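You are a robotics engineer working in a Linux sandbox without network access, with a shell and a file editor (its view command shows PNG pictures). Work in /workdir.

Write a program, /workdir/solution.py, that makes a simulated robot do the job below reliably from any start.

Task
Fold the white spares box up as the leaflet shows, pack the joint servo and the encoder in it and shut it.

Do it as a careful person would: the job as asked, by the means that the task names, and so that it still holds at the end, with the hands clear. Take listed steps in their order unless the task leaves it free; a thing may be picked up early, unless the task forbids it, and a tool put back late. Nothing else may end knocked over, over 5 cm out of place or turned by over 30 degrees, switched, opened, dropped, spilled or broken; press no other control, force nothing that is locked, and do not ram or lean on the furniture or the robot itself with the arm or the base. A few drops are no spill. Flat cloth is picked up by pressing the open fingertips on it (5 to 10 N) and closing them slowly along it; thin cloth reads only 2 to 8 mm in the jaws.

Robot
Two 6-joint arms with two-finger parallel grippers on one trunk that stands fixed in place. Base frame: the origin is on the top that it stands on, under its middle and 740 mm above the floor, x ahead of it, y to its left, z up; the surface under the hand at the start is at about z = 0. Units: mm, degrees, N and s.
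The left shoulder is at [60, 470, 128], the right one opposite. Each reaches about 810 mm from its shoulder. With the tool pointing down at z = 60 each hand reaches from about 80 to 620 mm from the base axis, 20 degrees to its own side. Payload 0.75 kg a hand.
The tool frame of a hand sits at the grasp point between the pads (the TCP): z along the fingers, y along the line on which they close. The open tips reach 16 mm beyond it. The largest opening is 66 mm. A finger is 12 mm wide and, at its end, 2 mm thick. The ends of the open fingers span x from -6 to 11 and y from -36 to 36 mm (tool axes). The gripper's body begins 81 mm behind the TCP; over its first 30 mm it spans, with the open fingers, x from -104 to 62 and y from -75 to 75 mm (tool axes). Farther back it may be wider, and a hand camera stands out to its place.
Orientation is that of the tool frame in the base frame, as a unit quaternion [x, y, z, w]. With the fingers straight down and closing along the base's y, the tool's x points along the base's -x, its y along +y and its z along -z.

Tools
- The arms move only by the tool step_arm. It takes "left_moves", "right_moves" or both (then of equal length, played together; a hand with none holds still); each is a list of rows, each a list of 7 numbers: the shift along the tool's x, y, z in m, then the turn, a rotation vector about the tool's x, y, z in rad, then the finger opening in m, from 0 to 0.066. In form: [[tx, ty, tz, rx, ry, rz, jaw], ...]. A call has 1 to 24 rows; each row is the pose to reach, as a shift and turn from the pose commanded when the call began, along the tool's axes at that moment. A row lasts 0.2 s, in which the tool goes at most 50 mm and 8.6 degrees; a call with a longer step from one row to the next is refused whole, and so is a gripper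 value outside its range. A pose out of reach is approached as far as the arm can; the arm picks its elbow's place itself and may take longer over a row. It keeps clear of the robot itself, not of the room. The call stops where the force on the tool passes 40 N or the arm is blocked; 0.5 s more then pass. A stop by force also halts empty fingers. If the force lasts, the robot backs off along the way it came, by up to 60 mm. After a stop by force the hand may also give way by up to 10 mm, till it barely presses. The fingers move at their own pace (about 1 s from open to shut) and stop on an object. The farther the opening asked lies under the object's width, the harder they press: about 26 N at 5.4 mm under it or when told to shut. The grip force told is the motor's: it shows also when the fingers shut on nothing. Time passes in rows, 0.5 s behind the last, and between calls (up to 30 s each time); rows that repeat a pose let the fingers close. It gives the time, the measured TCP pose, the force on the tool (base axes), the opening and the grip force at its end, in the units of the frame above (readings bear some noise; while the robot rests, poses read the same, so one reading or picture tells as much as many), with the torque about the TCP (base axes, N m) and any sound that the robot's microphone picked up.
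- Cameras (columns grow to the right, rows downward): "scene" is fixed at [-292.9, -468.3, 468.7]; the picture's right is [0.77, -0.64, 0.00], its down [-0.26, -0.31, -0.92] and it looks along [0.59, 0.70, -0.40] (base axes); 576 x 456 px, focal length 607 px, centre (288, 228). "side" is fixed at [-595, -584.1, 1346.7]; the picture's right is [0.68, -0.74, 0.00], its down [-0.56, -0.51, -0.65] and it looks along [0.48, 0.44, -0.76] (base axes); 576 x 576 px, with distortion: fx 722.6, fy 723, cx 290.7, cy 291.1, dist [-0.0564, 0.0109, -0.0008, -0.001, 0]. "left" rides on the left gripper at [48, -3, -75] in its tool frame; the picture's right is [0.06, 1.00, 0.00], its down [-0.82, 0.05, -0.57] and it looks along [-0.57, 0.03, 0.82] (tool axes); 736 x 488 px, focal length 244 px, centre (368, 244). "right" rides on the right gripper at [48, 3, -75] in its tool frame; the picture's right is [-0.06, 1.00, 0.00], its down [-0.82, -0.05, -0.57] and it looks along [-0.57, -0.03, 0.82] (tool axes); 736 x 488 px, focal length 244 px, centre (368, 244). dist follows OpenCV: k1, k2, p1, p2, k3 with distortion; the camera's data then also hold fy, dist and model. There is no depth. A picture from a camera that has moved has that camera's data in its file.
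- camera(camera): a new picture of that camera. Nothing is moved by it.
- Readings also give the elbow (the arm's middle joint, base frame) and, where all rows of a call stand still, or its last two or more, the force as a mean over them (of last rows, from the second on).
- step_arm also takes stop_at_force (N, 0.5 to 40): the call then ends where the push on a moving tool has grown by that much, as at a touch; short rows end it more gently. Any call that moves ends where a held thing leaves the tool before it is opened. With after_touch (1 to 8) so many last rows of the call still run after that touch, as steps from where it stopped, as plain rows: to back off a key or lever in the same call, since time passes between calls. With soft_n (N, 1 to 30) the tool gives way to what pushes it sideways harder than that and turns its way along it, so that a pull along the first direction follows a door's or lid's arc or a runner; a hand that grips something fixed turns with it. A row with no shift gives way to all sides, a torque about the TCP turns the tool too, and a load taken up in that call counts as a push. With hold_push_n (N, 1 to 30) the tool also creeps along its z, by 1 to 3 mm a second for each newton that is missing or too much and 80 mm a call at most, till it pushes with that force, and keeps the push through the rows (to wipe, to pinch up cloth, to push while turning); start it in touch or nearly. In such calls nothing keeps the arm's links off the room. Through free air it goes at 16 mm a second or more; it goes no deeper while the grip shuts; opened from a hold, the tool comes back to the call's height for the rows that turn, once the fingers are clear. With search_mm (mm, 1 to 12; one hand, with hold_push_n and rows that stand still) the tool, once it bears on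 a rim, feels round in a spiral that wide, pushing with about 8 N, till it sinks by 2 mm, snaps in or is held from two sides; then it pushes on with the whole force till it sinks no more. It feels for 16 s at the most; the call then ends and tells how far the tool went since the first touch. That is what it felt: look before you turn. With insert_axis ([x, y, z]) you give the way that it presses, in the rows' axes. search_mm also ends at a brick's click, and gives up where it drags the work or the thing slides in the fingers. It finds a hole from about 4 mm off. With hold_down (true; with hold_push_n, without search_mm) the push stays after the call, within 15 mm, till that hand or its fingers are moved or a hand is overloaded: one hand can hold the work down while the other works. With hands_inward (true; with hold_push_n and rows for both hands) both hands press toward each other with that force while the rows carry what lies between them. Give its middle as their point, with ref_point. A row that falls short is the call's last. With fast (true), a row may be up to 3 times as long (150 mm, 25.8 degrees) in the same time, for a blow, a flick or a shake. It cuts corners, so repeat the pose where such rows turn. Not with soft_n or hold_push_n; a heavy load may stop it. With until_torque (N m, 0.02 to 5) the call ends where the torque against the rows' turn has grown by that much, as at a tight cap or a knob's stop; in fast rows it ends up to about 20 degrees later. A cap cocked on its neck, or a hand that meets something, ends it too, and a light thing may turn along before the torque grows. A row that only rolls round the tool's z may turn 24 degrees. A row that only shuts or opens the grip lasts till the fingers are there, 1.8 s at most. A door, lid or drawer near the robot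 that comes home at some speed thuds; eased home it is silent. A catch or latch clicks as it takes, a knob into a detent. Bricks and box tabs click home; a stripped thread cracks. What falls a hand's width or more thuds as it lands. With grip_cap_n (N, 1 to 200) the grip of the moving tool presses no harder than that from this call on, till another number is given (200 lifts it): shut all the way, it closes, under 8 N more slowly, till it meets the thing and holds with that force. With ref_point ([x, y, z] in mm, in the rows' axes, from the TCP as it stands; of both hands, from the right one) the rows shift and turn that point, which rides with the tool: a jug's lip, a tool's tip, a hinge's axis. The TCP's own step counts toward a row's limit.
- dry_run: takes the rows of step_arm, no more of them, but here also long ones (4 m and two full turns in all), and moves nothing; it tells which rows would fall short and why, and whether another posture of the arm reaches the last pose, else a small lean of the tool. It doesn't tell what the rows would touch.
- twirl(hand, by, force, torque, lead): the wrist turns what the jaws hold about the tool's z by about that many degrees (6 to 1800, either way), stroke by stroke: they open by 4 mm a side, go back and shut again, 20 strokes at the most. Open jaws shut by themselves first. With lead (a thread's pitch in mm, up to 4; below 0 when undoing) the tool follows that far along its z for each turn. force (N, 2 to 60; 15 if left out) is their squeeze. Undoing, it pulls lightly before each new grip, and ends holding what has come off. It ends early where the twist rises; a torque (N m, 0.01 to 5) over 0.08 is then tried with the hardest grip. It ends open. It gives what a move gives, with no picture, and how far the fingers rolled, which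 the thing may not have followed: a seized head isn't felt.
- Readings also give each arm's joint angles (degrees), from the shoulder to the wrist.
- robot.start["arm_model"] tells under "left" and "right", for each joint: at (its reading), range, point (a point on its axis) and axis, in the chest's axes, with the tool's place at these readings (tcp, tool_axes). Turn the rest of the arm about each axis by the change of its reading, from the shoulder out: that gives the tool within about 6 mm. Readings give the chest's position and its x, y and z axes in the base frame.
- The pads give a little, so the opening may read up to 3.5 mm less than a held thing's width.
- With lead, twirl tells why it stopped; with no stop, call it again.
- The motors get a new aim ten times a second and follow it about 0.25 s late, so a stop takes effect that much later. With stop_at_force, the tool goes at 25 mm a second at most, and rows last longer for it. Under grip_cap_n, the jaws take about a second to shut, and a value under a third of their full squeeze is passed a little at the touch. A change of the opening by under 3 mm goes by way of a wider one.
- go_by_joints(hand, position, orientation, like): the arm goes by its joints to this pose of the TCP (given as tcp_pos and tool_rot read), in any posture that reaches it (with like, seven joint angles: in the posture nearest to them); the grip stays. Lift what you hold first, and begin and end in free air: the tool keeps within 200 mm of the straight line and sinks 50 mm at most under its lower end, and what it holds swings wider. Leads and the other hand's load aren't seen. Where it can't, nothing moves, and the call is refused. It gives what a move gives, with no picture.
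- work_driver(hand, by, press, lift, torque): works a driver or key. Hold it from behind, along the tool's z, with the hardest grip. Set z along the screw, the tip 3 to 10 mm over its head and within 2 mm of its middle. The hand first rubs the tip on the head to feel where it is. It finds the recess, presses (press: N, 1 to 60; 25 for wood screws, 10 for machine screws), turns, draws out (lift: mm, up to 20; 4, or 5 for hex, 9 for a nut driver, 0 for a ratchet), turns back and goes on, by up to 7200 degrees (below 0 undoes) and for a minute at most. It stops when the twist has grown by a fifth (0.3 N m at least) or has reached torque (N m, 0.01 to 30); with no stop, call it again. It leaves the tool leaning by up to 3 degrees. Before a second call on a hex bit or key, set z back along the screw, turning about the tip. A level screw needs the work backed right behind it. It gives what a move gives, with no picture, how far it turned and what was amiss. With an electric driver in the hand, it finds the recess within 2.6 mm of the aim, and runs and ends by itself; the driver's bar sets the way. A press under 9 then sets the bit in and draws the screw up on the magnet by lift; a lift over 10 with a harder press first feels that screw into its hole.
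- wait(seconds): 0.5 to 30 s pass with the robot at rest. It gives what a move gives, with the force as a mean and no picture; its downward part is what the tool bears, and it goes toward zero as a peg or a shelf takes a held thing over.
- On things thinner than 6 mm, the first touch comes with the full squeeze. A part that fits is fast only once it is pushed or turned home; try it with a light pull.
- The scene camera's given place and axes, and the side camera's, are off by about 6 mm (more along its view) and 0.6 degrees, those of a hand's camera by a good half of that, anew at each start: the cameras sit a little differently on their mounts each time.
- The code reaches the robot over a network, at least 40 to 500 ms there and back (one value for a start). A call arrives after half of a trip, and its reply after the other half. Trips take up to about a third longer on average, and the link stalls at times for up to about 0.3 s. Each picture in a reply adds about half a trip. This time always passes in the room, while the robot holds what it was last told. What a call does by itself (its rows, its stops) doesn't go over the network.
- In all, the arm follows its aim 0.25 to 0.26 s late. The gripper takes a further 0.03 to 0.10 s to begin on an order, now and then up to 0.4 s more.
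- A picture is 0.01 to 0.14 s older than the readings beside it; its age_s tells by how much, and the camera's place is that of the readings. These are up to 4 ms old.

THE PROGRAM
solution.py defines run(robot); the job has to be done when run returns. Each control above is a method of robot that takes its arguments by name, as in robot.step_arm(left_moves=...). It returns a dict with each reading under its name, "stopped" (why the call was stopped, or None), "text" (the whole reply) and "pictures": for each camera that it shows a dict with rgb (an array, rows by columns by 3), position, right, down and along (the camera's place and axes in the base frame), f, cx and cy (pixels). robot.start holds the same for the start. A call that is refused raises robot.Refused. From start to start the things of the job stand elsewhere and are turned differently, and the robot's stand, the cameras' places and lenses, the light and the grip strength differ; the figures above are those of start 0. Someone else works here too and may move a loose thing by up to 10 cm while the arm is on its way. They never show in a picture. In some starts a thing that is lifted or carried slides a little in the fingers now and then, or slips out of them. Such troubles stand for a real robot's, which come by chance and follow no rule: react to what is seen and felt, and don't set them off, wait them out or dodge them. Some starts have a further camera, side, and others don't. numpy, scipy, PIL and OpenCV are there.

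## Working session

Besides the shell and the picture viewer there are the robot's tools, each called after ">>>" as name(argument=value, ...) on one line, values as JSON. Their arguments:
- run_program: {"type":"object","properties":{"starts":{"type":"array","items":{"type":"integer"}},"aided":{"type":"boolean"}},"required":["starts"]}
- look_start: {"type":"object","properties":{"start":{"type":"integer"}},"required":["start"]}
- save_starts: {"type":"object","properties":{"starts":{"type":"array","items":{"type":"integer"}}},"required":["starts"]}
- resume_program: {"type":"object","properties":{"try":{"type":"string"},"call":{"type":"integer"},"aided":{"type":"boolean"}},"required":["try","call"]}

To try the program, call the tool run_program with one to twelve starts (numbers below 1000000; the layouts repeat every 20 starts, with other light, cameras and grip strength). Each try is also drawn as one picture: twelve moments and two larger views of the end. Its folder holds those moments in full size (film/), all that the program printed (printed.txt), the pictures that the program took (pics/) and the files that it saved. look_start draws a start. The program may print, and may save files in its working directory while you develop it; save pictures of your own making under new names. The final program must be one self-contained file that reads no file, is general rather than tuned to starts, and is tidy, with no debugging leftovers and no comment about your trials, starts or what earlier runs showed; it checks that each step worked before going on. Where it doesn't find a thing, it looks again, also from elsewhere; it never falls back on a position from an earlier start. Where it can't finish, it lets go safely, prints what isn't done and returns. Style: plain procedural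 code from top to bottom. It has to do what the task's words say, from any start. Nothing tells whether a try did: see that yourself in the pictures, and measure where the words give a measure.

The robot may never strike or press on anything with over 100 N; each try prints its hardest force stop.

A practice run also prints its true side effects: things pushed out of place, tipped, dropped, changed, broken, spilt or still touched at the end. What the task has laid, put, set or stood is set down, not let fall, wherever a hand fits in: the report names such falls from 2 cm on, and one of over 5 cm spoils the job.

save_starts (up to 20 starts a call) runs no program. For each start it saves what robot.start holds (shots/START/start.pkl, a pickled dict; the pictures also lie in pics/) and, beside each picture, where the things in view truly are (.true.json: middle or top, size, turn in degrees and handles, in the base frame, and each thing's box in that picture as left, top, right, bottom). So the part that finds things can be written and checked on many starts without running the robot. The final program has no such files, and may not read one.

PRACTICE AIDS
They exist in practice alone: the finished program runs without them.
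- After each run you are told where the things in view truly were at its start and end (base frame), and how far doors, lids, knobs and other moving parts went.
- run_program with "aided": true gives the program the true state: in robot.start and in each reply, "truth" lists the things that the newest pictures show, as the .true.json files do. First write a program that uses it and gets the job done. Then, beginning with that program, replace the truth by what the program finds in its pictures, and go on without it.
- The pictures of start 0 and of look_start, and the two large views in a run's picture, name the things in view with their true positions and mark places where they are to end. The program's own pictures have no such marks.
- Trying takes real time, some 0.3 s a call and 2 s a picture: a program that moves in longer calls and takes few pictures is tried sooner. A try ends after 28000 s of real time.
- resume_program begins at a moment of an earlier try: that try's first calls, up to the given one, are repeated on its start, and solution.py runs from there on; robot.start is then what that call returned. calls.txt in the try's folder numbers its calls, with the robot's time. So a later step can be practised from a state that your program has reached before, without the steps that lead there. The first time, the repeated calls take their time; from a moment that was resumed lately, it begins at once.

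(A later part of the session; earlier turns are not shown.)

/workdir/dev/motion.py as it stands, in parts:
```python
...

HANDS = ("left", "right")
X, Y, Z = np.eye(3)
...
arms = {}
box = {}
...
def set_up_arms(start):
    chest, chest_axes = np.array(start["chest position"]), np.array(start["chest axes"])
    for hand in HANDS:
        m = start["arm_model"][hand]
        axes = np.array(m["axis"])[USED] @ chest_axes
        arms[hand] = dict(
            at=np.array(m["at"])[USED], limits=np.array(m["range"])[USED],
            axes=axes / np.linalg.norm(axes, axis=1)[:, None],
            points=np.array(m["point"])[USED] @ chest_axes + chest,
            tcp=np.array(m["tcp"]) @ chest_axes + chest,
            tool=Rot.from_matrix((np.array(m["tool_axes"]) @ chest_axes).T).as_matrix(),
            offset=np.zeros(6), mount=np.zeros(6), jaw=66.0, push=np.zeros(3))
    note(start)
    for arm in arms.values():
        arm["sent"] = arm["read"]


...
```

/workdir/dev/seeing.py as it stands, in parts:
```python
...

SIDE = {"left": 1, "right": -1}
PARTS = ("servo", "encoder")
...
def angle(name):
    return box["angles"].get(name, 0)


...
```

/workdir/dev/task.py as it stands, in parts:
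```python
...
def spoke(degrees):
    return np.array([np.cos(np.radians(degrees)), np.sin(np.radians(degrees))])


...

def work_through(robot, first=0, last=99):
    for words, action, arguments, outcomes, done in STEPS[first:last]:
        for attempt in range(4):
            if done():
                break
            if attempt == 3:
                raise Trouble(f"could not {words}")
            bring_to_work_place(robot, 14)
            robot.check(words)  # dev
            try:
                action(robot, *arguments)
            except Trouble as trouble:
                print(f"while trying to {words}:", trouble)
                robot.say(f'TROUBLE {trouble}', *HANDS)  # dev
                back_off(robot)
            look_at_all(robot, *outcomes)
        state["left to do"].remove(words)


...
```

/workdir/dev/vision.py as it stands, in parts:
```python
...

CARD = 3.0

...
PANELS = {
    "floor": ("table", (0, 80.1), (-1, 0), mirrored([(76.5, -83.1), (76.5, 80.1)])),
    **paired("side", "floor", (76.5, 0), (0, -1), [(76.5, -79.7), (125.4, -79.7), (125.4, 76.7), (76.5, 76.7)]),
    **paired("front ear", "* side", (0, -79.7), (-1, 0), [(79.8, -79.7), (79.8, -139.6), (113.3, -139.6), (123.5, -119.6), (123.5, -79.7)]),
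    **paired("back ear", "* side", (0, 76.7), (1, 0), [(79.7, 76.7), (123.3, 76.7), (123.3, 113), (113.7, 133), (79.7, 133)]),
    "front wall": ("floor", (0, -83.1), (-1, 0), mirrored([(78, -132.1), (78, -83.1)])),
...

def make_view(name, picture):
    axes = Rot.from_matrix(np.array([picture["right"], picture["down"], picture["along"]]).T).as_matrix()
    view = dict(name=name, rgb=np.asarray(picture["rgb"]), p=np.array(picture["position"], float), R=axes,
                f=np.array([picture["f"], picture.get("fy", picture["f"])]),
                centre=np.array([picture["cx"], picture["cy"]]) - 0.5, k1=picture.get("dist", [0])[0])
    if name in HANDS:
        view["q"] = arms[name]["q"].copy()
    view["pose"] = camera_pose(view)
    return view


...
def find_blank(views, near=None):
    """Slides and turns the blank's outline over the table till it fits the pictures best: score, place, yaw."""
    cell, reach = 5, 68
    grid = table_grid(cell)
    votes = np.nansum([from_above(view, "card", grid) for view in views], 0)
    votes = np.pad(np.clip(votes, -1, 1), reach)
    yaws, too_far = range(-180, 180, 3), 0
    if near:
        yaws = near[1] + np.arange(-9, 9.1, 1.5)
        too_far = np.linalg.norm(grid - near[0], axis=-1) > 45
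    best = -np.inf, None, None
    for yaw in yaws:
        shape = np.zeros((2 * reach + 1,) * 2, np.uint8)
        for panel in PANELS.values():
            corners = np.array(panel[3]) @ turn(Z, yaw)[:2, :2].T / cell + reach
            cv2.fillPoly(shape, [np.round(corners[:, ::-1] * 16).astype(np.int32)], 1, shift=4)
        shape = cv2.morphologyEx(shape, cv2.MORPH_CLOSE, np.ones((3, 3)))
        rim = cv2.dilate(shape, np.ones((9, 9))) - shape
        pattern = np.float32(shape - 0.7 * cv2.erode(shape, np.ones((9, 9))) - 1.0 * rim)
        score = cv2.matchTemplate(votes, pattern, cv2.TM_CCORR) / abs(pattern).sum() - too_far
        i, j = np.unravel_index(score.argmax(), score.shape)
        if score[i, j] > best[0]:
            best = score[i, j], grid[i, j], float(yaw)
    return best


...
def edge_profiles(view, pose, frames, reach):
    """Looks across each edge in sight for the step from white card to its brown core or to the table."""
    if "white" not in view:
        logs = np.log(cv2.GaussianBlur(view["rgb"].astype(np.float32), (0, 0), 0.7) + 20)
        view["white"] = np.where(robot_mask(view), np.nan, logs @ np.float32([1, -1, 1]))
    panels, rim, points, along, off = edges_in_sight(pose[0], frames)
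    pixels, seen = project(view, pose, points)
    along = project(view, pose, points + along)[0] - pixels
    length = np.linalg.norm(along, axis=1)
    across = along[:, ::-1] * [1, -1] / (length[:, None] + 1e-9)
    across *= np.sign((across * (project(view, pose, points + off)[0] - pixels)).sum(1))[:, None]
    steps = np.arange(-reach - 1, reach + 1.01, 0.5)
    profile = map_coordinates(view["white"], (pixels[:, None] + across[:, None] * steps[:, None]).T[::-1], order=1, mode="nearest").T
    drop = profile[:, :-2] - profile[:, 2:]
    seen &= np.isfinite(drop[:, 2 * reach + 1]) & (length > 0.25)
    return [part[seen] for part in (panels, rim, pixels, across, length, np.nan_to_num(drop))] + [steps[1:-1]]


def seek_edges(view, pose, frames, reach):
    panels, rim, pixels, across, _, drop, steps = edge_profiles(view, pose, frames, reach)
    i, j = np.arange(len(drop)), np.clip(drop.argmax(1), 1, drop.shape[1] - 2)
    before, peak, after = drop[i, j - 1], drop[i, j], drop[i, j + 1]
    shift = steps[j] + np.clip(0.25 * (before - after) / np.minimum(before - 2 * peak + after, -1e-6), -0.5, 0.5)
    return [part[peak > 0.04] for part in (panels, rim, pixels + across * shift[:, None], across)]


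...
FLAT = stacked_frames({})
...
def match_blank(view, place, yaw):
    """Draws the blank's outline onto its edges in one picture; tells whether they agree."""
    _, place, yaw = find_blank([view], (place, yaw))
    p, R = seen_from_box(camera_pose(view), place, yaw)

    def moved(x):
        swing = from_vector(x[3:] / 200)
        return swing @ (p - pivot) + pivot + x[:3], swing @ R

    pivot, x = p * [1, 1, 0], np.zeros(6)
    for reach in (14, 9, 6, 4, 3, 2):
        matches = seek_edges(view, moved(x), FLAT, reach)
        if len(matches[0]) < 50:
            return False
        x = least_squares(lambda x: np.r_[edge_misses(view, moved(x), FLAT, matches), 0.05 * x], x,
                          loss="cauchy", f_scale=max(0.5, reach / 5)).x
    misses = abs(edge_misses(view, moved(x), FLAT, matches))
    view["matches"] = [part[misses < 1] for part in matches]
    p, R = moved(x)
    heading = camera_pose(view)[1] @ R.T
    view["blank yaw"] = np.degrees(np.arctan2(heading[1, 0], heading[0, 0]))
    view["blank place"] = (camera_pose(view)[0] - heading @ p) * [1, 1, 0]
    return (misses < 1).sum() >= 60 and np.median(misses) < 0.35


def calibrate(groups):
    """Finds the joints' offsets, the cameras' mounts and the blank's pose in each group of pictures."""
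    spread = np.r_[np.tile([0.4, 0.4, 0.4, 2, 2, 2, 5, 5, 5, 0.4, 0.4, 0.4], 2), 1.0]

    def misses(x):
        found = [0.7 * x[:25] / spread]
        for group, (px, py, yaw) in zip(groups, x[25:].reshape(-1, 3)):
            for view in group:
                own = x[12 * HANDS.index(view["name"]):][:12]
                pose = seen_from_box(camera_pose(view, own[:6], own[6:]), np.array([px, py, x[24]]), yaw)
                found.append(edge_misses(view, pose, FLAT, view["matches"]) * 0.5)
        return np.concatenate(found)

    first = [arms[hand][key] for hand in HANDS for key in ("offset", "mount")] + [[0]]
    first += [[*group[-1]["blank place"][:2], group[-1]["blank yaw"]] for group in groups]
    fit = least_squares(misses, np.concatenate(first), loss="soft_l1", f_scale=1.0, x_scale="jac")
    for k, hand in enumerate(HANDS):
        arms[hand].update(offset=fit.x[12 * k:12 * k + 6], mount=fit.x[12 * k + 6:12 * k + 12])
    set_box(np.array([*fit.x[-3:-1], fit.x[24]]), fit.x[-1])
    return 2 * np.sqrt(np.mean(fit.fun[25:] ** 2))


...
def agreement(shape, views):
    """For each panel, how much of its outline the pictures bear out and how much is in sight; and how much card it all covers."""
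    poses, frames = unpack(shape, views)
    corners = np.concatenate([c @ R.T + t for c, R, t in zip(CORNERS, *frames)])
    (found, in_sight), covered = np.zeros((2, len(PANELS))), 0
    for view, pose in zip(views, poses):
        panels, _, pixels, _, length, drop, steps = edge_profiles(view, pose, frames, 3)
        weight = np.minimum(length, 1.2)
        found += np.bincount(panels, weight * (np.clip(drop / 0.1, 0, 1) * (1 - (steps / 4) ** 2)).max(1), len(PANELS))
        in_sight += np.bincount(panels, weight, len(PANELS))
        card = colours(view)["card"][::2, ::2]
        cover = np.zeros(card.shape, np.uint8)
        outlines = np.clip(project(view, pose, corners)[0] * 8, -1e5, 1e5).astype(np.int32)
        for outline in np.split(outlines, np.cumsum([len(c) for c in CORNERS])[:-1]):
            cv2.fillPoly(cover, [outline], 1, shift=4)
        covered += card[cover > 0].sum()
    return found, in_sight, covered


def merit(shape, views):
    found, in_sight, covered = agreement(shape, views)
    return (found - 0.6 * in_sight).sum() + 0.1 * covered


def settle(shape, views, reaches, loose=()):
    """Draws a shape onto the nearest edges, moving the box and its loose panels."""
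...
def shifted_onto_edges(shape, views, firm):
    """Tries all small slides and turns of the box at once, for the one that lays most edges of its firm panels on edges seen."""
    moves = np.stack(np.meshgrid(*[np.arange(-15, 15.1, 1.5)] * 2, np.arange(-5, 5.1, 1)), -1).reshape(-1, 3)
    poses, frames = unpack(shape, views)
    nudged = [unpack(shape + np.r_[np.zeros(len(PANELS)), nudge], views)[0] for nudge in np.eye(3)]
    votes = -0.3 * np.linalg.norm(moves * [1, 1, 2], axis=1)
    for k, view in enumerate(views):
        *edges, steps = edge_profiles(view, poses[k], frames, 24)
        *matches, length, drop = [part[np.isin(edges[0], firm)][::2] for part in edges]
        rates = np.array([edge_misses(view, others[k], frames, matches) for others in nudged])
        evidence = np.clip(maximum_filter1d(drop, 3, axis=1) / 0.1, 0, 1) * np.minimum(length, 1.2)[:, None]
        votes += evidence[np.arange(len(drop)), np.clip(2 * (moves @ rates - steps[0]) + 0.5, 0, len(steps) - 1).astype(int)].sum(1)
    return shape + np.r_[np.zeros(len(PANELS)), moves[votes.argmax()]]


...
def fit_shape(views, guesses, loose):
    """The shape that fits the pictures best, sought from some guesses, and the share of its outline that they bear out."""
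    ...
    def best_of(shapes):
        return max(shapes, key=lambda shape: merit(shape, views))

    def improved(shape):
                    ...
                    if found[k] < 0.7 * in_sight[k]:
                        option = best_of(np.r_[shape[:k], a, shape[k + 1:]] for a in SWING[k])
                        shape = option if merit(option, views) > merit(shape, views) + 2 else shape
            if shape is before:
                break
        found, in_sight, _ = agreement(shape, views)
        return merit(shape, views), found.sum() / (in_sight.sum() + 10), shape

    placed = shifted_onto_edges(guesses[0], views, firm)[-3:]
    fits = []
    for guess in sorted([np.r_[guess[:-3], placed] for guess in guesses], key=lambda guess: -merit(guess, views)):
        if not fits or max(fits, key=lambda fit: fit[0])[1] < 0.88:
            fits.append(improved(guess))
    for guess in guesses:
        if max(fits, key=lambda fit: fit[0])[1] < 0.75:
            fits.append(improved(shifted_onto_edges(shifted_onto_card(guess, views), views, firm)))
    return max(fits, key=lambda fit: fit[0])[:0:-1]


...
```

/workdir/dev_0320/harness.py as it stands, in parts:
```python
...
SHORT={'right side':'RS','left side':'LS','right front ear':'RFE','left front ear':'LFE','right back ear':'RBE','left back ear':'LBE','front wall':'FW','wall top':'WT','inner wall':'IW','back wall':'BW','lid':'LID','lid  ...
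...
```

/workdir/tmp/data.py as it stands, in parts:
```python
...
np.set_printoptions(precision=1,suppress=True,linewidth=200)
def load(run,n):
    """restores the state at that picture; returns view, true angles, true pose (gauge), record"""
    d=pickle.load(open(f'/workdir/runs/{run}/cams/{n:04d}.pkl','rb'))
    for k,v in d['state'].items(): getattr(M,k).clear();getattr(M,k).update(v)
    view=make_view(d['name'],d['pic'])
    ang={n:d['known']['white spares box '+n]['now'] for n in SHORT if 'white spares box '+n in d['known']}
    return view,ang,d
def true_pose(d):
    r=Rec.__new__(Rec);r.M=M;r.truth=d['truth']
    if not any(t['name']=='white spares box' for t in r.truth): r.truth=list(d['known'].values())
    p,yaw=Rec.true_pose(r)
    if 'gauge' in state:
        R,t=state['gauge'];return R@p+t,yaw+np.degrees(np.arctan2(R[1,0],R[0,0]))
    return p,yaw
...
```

View /workdir/tmp/show.png

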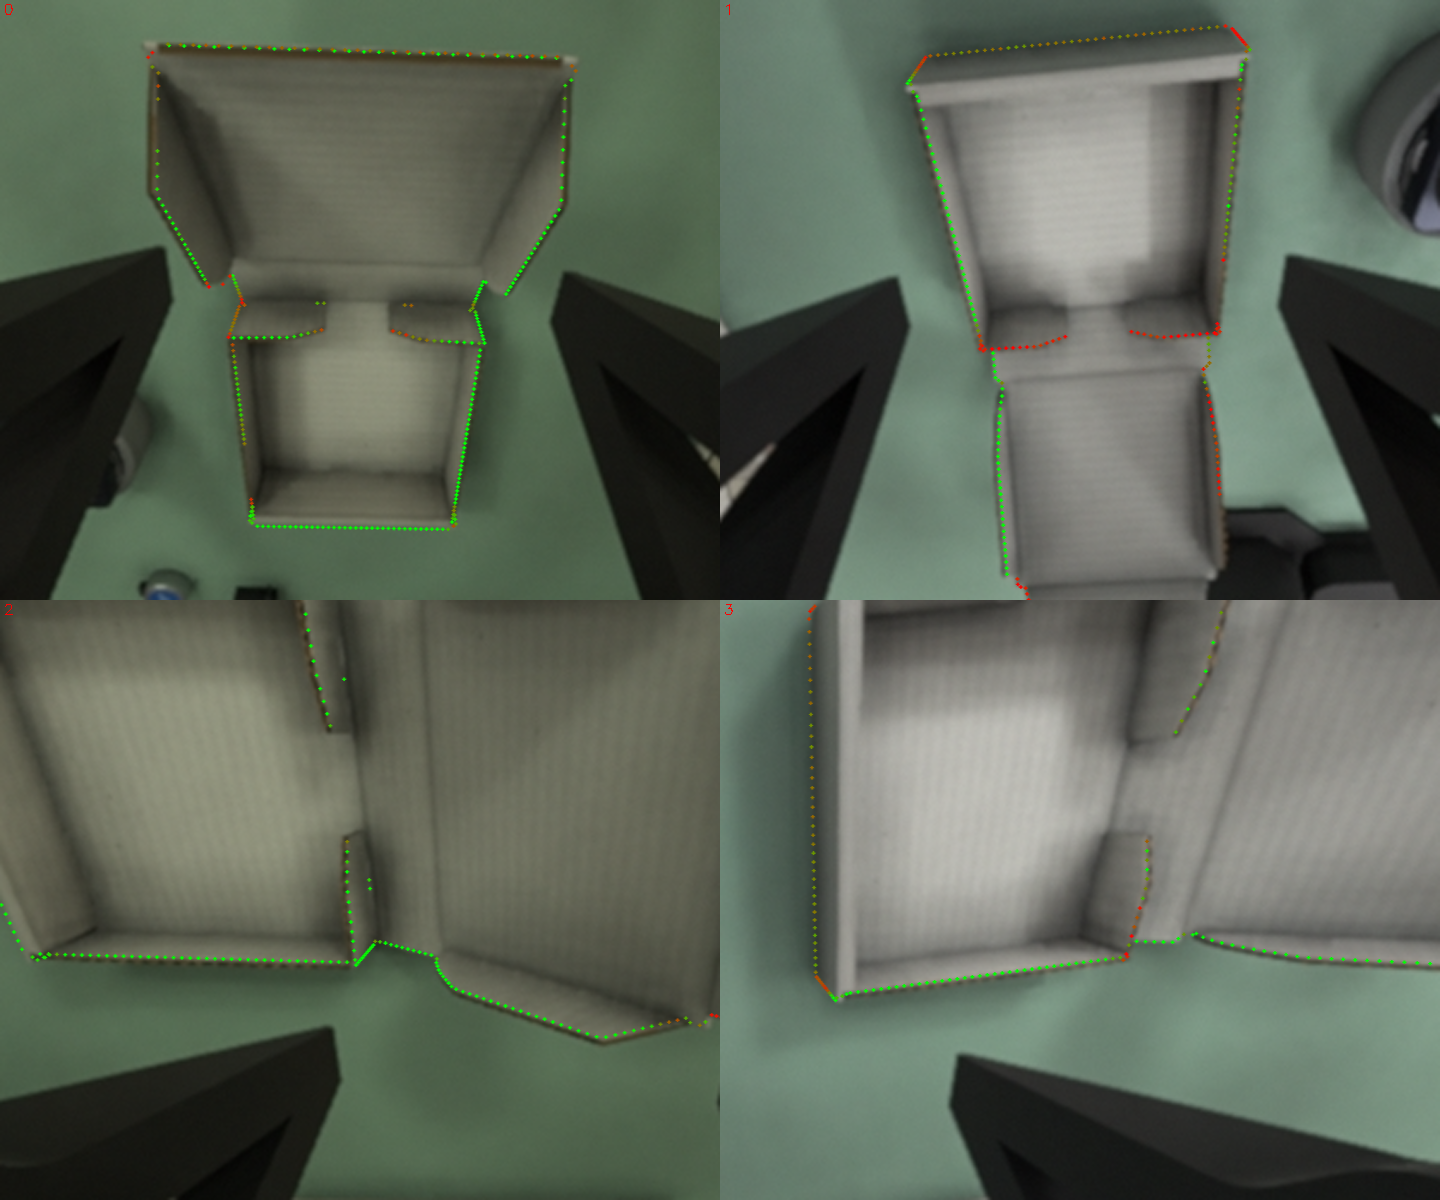

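```bash
cd /workdir && cat > tmp/t11.py <<'E'
import sys;sys.path.insert(0,'/workdir/tmp')
from data import *
import vision
def contrast(run):
    out={}
    for n in sorted(int(f[-8:-4]) for f in glob.glob(f'/workdir/runs/{run}/cams/*.pkl'))[:10]:
        v,a,d=load(run,n)
        if match_blank(v,box['p'],box['yaw']):
            out.setdefault(v['name'],[]).append(v.get('contrast'))
    return {h:np.median(c) for h,c in out.items()}
if __name__=='__main__':
  for run in sys.argv[1:]:
    print(run,{h:round(float(c),3) for h,c in contrast(run).items()},flush=True)
E
python - <<'E'
s=open('/workdir/dev/vision.py').read()
s=s.replace('''    view["matches"] = [part[misses < 1] for part in matches]
''','''    view["matches"] = [part[misses < 1] for part in matches]
    view["contrast"] = np.median(edge_profiles(view, moved(x), FLAT, 2)[5].max(1))
''')
open('/workdir/dev/vision.py','w').write(s)
E
export OMP_NUM_THREADS=1; (python tmp/t11.py 062_start10{0,1,2,3,5} 061_start{7,9} > tmp/a.txt 2>&1 & python tmp/t11.py 062_start1{08,10,11,12,13,14,15} > tmp/b.txt 2>&1; wait); cat tmp/a.txt tmp/b.txt
```

```text
062_start100 {'left': 0.228, 'right': 0.271}
062_start101 {'left': 0.224, 'right': 0.176}
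062_start102 {'left': 0.192, 'right': 0.242}
062_start103 {'left': 0.167, 'right': 0.154}
062_start105 {'left': 0.224, 'right': 0.215}
061_start7 {'left': 0.243, 'right': 0.241}
061_start9 {'left': 0.224, 'right': 0.207}
062_start108 {'left': 0.223, 'right': 0.24}
062_start110 {'left': 0.245, 'right': 0.208}
062_start111 {'left': 0.236, 'right': 0.185}
062_start112 {'left': 0.169, 'right': 0.202}
062_start113 {'left': 0.213, 'right': 0.19}
062_start114 {'left': 0.22, 'right': 0.238}
062_start115 {'left': 0.212, 'right': 0.23}
```

```bash
cd /workdir && python - <<'E'
s=open('/workdir/dev/vision.py').read()
s=s.replace('''    drop = profile[:, :-2] - profile[:, 2:]
''','''    drop = (profile[:, :-2] - profile[:, 2:]) / arms[view["name"]]["contrast"]
''')
s=s.replace("part[peak > 0.04]","part[peak > 0.18]").replace("np.clip(drop / 0.1, 0, 1)","np.clip(drop / 0.38, 0, 1)").replace("maximum_filter1d(drop, 3, axis=1) / 0.1,","maximum_filter1d(drop, 3, axis=1) / 0.38,")
s=s.replace('''    view["contrast"] = np.median(edge_profiles(view, moved(x), FLAT, 2)[5].max(1))
''','''    view["contrast"] = arms[view["name"]]["contrast"] * np.median(edge_profiles(view, moved(x), FLAT, 2)[5].max(1))
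    del view["colours"], view["white"], view["mask"]
''')
s=s.replace('''        arms[hand].update(offset=fit.x[12 * k:12 * k + 6], mount=fit.x[12 * k + 6:12 * k + 12])
''','''        arms[hand].update(offset=fit.x[12 * k:12 * k + 6], mount=fit.x[12 * k + 6:12 * k + 12],
                          contrast=np.median([view["contrast"] for view in groups[-1] if view["name"] == hand]))
''')
a=s.index("    placed = shifted_onto_edges(guesses[0]");b=s.index("    for guess in guesses:\n        if max(fits")
s=s[:a]+'''    starts = [best_of(settle(shape, views, (3, 2)) for shape in (guess, shifted_onto_edges(guess, views, firm))) for guess in guesses]
    fits = []
    for start in sorted(starts, key=lambda shape: -merit(shape, views)):
        if not fits or max(fits, key=lambda fit: fit[0])[1] < 0.85:
            fits.append(improved(start))
'''+s[b:]
open('/workdir/dev/vision.py','w').write(s)
s=open('/workdir/dev/motion.py').read()
s=s.replace("mount=np.zeros(6), jaw=66.0","mount=np.zeros(6), contrast=0.22, jaw=66.0")
open('/workdir/dev/motion.py','w').write(s)
E
sed -i "s/^    view=make_view(d\['name'\],d\['pic'\])/    for h in HANDS: arms[h].setdefault('contrast',CONTRAST.get(run,{}).get(h,0.22))\n    view=make_view(d['name'],d['pic'])/; s/^def load(run,n):/CONTRAST={}\ndef load(run,n):/" tmp/data.py
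cat > tmp/t12.py <<'E'
import sys,time;sys.path.insert(0,'/workdir/tmp')
from t11 import *
import data
N=list(PANELS)
def one(run,n,nudge=0):
    vs=[load(run,k)[0] for k in (n-4,n-3,n-1,n)];v,a,d=load(run,n)
    guesses,loose=pickle.load(open(f'/workdir/runs/{run}/cams/{n:04d}.guess','rb'))
    guesses=[g+np.r_[np.zeros(len(N)),np.zeros(3)+nudge] for g in guesses]
    p,yaw=true_pose(d);T=np.r_[[a.get(k,0) for k in PANELS],p[:2],yaw]
    t=time.process_time();shape,share=fit_shape(vs,guesses,loose);e=shape-T
    return f'{n} {share:.2f} {time.process_time()-t:.0f}s {e[-3:]} '+' '.join(f'{SHORT.get(k,"T")}{T[i]:.0f}{e[i]:+.0f}' for i,k in enumerate(N) if abs(e[i])>4.5 and k in loose),e,share
if __name__=='__main__':
  first=int(sys.argv[1])
  for run in sys.argv[2:]:
    data.CONTRAST[run]=contrast(run);print(run)
    for n in sorted(int(f[-10:-6]) for f in glob.glob(f'/workdir/runs/{run}/cams/*.guess'))[first:]:
        print('  ',one(run,n)[0],flush=True)
E
export OMP_NUM_THREADS=1; (python tmp/t12.py -12 062_start10{1,5} > tmp/a.txt 2>&1 & python tmp/t12.py -12 062_start1{03,11} > tmp/b.txt 2>&1; wait); cat tmp/a.txt tmp/b.txt
```

```text
062_start101
   153 0.96 1s [ 0.7  0.  -0.3] 
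   177 0.94 1s [ 0.5 -0.1 -0.1] 
   200 0.92 3s [ 0.8 -0.1 -0.1] 
   223 0.91 3s [ 0.5  0.1 -0.2] 
   259 0.91 3s [ 0.5  1.8 -0.3] IW87+5
   272 0.92 1s [ 0.3  1.8 -0.5] 
   286 0.89 1s [ 0.9  1.8 -0.5] 
   308 0.90 2s [ 0.7  1.8 -0.6] 
   322 0.89 5s [ 0.5  1.5 -0.4] 
   340 0.88 2s [ 0.4  1.4 -0.5] 
   358 0.88 2s [ 0.5  1.5 -0.5] 
   383 0.94 2s [-0.3  1.8 -0.3] LID92-6
062_start105
   145 0.96 1s [-0.1  0.6 -0.1] 
   169 0.95 1s [-0.1  0.5 -0.1] 
   192 0.95 1s [-0.2  0.4  0. ] 
   215 0.95 1s [ 0.1  0.8 -0. ] 
   254 0.94 2s [ 0.   1.3 -0. ] WT83+5
   267 0.94 1s [-0.1  1.9 -0.1] 
   281 0.91 1s [-0.1  1.7  0. ] 
   303 0.93 1s [-0.4  1.9  0. ] 
   317 0.91 2s [-0.3  1.9 -0.2] 
   335 0.90 1s [-0.3  1.9 -0.2] 
   353 0.90 2s [-0.4  1.7 -0.2] 
   378 0.93 2s [-1.7  2.1 -0. ] 
062_start103
   153 0.95 1s [ 0.   0.3 -0.5] 
   177 0.94 1s [-0.2  0.5 -0.2] 
   200 0.92 3s [ 0.   0.4 -0.4] 
   223 0.91 3s [ 0.1  0.5 -0.2] 
   263 0.91 4s [-0.2  1.6 -0.2] WT80+7 IW98-6
   276 0.91 1s [-0.2  1.9 -0.5] 
   290 0.88 1s [-0.3  2.2 -0.4] 
   312 0.89 2s [-0.2  1.7 -0.1] 
   326 0.86 7s [-0.2  1.9 -0.1] 
   344 0.83 2s [-0.3  2.2 -0. ] 
   362 0.84 2s [-0.3  2.1 -0.1] 
   387 0.94 2s [-1.7  1.9 -0.1] 
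062_start111
   117 0.96 1s [ 0.4 -0.1  0.2] 
   141 0.95 1s [0.4 0.2 0.3] 
   164 0.95 1s [ 0.5 -0.1  0.3] 
   187 0.95 1s [0.2 0.2 0. ] 
   223 0.93 4s [ 0.1  0.7 -0.2] 
   236 0.94 1s [-0.2  1.5  0.1] 
   250 0.91 1s [-0.6  1.2  0.2] 
   272 0.92 2s [-0.1  1.4  0.2] 
   286 0.90 2s [-0.1  1.6  0.2] 
   304 0.90 2s [-0.2  1.4  0.2] 
   322 0.90 2s [-0.2  1.3  0.2] 
   347 0.86 3s [-1.2  3.6  0.3] LID92-9
```

```bash
cd /workdir && cat > tmp/t13.py <<'E'
from t12 import *
rng=np.random.default_rng(int(sys.argv[1]))
for run in sys.argv[2:]:
    data.CONTRAST[run]=contrast(run);print(run)
    for n in sorted(int(f[-10:-6]) for f in glob.glob(f'/workdir/runs/{run}/cams/*.guess'))[-13:]:
        nudge=np.r_[rng.uniform(30,100)*spoke(rng.uniform(0,360)),rng.uniform(-25,25)]
        print('  ',nudge,one(run,n,nudge)[0],flush=True)
E
cd tmp; export OMP_NUM_THREADS=1; (timeout 560 python t13.py 0 062_start101 > a.txt 2>&1 & timeout 560 python t13.py 1 062_start103 > b.txt 2>&1; wait); cat a.txt b.txt
```

```text
062_start101
   [ -9.2  74.  -23. ] 129 0.99 2s [ 0.6  0.2 -0. ] 
   [ 12.1 -28.7  20.6] 153 0.96 26s [ 0.7  0.  -0.3] 
   [ -9.3 -71.9   2.2] 177 0.94 34s [ 0.5 -0.1 -0.1] 
   [ 38.4 -87.4 -24.9] 200 0.92 37s [ 0.8 -0.1 -0.1] 
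   [88.  18.9 11.5] 223 0.91 41s [ 0.5  0.1 -0.2] 
   [ 27.6 -32.    2.1] 259 0.90 17s [ 0.5  1.8 -0.3] WT92-5 IW87+15
   [-45.1  23.8 -23.6] 272 0.92 16s [ 0.3  1.8 -0.5] 
   [-18.5 -34.    7.4] 286 0.89 24s [ 0.9  1.8 -0.5] 
   [-54.4  48.8  24.9] 308 0.90 27s [ 0.7  1.8 -0.6] 
   [-38.9 -90.7   7.5] 322 0.87 38s [ 0.5  1.5 -0.5] FL45-5
   [-59.9  50.2 -18.2] 340 0.88 14s [ 0.4  1.5 -0.5] 
   [-79.5 -12.8  -9.5] 358 0.88 13s [ 0.5  1.5 -0.5] 
   [ 49.2 -41.   21.7] 383 0.94 36s [-0.2  1.8 -0.2] 
062_start103
   [ 62.7 -20.2 -17.8] 129 0.99 3s [ 0.   0.4 -0. ] 
   [-36.5  89.2  -3.8] 153 0.95 21s [ 0.   0.3 -0.5] 
   [-74.   47.5   2.5] 177 0.94 37s [-0.2  0.5 -0.2] 
   [  0.7 -31.9   1.9] 200 0.92 8s [ 0.   0.4 -0.4] 
   [ 12.7 -51.5  -9.8] 223 0.91 39s [ 0.1  0.5 -0.2] 
   [41.1 46.1 -4.8] 263 0.91 16s [ 0.6  1.7 -0.1] LFE90+10 WT80-38 IW98-10
   [-3.4 44.1 12.5] 276 0.91 17s [-0.2  1.9 -0.5] 
   [-49.4   4.6  24. ] 290 0.88 29s [-0.3  2.2 -0.4] 
   [-15.4 -96.1   2.1] 312 0.88 46s [-0.2  1.6 -0.1] 
   [26.3 41.8 23.5] 326 0.39 62s [ 0.1 38.5  5.6] BW35+33 LID4-13 RW89-5 LW89+36 FL45-25
   [49.4 44.   6.2] 344 0.83 13s [-0.3  2.3 -0.1] 
   [-64.  -55.   20.9] 362 0.83 13s [-0.3  2.2 -0.1] 
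   [-32.2  -5.9  -2. ] 387 0.94 27s [-1.7  1.9 -0.1] 
```

```bash
cd /workdir && cp solution.py dev_solution.py && cat > merge.py <<'E'
import re,sys
HEAD='''"""Folds the white spares box as its leaflet shows, packs the joint servo and the encoder in it and shuts it.

Both hands first look at the flat blank, which tells how far their readings are off. The blank is slid to a place
that both reach, and folded panel by panel. Card springs back, so each crease is bent past its final angle. After each
step a jointed model of the box is fitted to new pictures, and a step that did not work is taken again.

Units are mm, degrees and N. The box's frame lies on the table under the middle of its floor, with x toward its right
side and y toward its lid. A waypoint is (place of the fingertips, turn of the tool, opening, speed, push).
"""
import re
from itertools import combinations, product

import cv2
import numpy as np
from scipy.ndimage import gaussian_filter1d, map_coordinates, maximum_filter1d
from scipy.optimize import least_squares
from scipy.spatial import cKDTree
from scipy.spatial.transform import Rotation as Rot
'''
out=HEAD
for name in ('motion','vision','seeing','task'):
    lines=[l for l in open(f'/workdir/dev/{name}.py').read().split('\n') if not l.endswith('# dev') and not re.match(r'(import|from) ',l)]
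    out+='\n\n'+'\n'.join(lines).strip('\n')+'\n'
out=out.replace('def work_through(robot, first=0, last=99):','def work_through(robot):').replace('STEPS[first:last]','STEPS')
open(sys.argv[1] if len(sys.argv)>1 else '/workdir/solution.py','w').write(out)
compile(out,'solution','exec')
E
python - <<'E'
def sect(t): return '# '+'-'*64+' '+t+'\n\n'
s=open('/workdir/dev/motion.py').read()
s=s.replace('HANDS = ("left", "right")',sect('the arms')+'HANDS = ("left", "right")',1);open('/workdir/dev/motion.py','w').write(s)
s=open('/workdir/dev/vision.py').read()
s=s.replace('CARD = 3.0',sect('a model of the box')+'CARD = 3.0',1).replace('def make_view',sect('pictures')+'def make_view',1);open('/workdir/dev/vision.py','w').write(s)
s=open('/workdir/dev/seeing.py').read()
s=s.replace('SIDE = {',sect('looking')+'SIDE = {',1);open('/workdir/dev/seeing.py','w').write(s)
E
python merge.py && wc solution.py && python -c "import solution" && (python -m pyflakes solution.py || true) ; grep -n "robot\.\(say\|log_line\|mark\|check\|spotted\|set_gauge\|before\|after\)" solution.py; awk 'length>140' solution.py | wc -l
```

```text
 1444  9819 73085 solution.py
12
python3.13: No module named pyflakes
```

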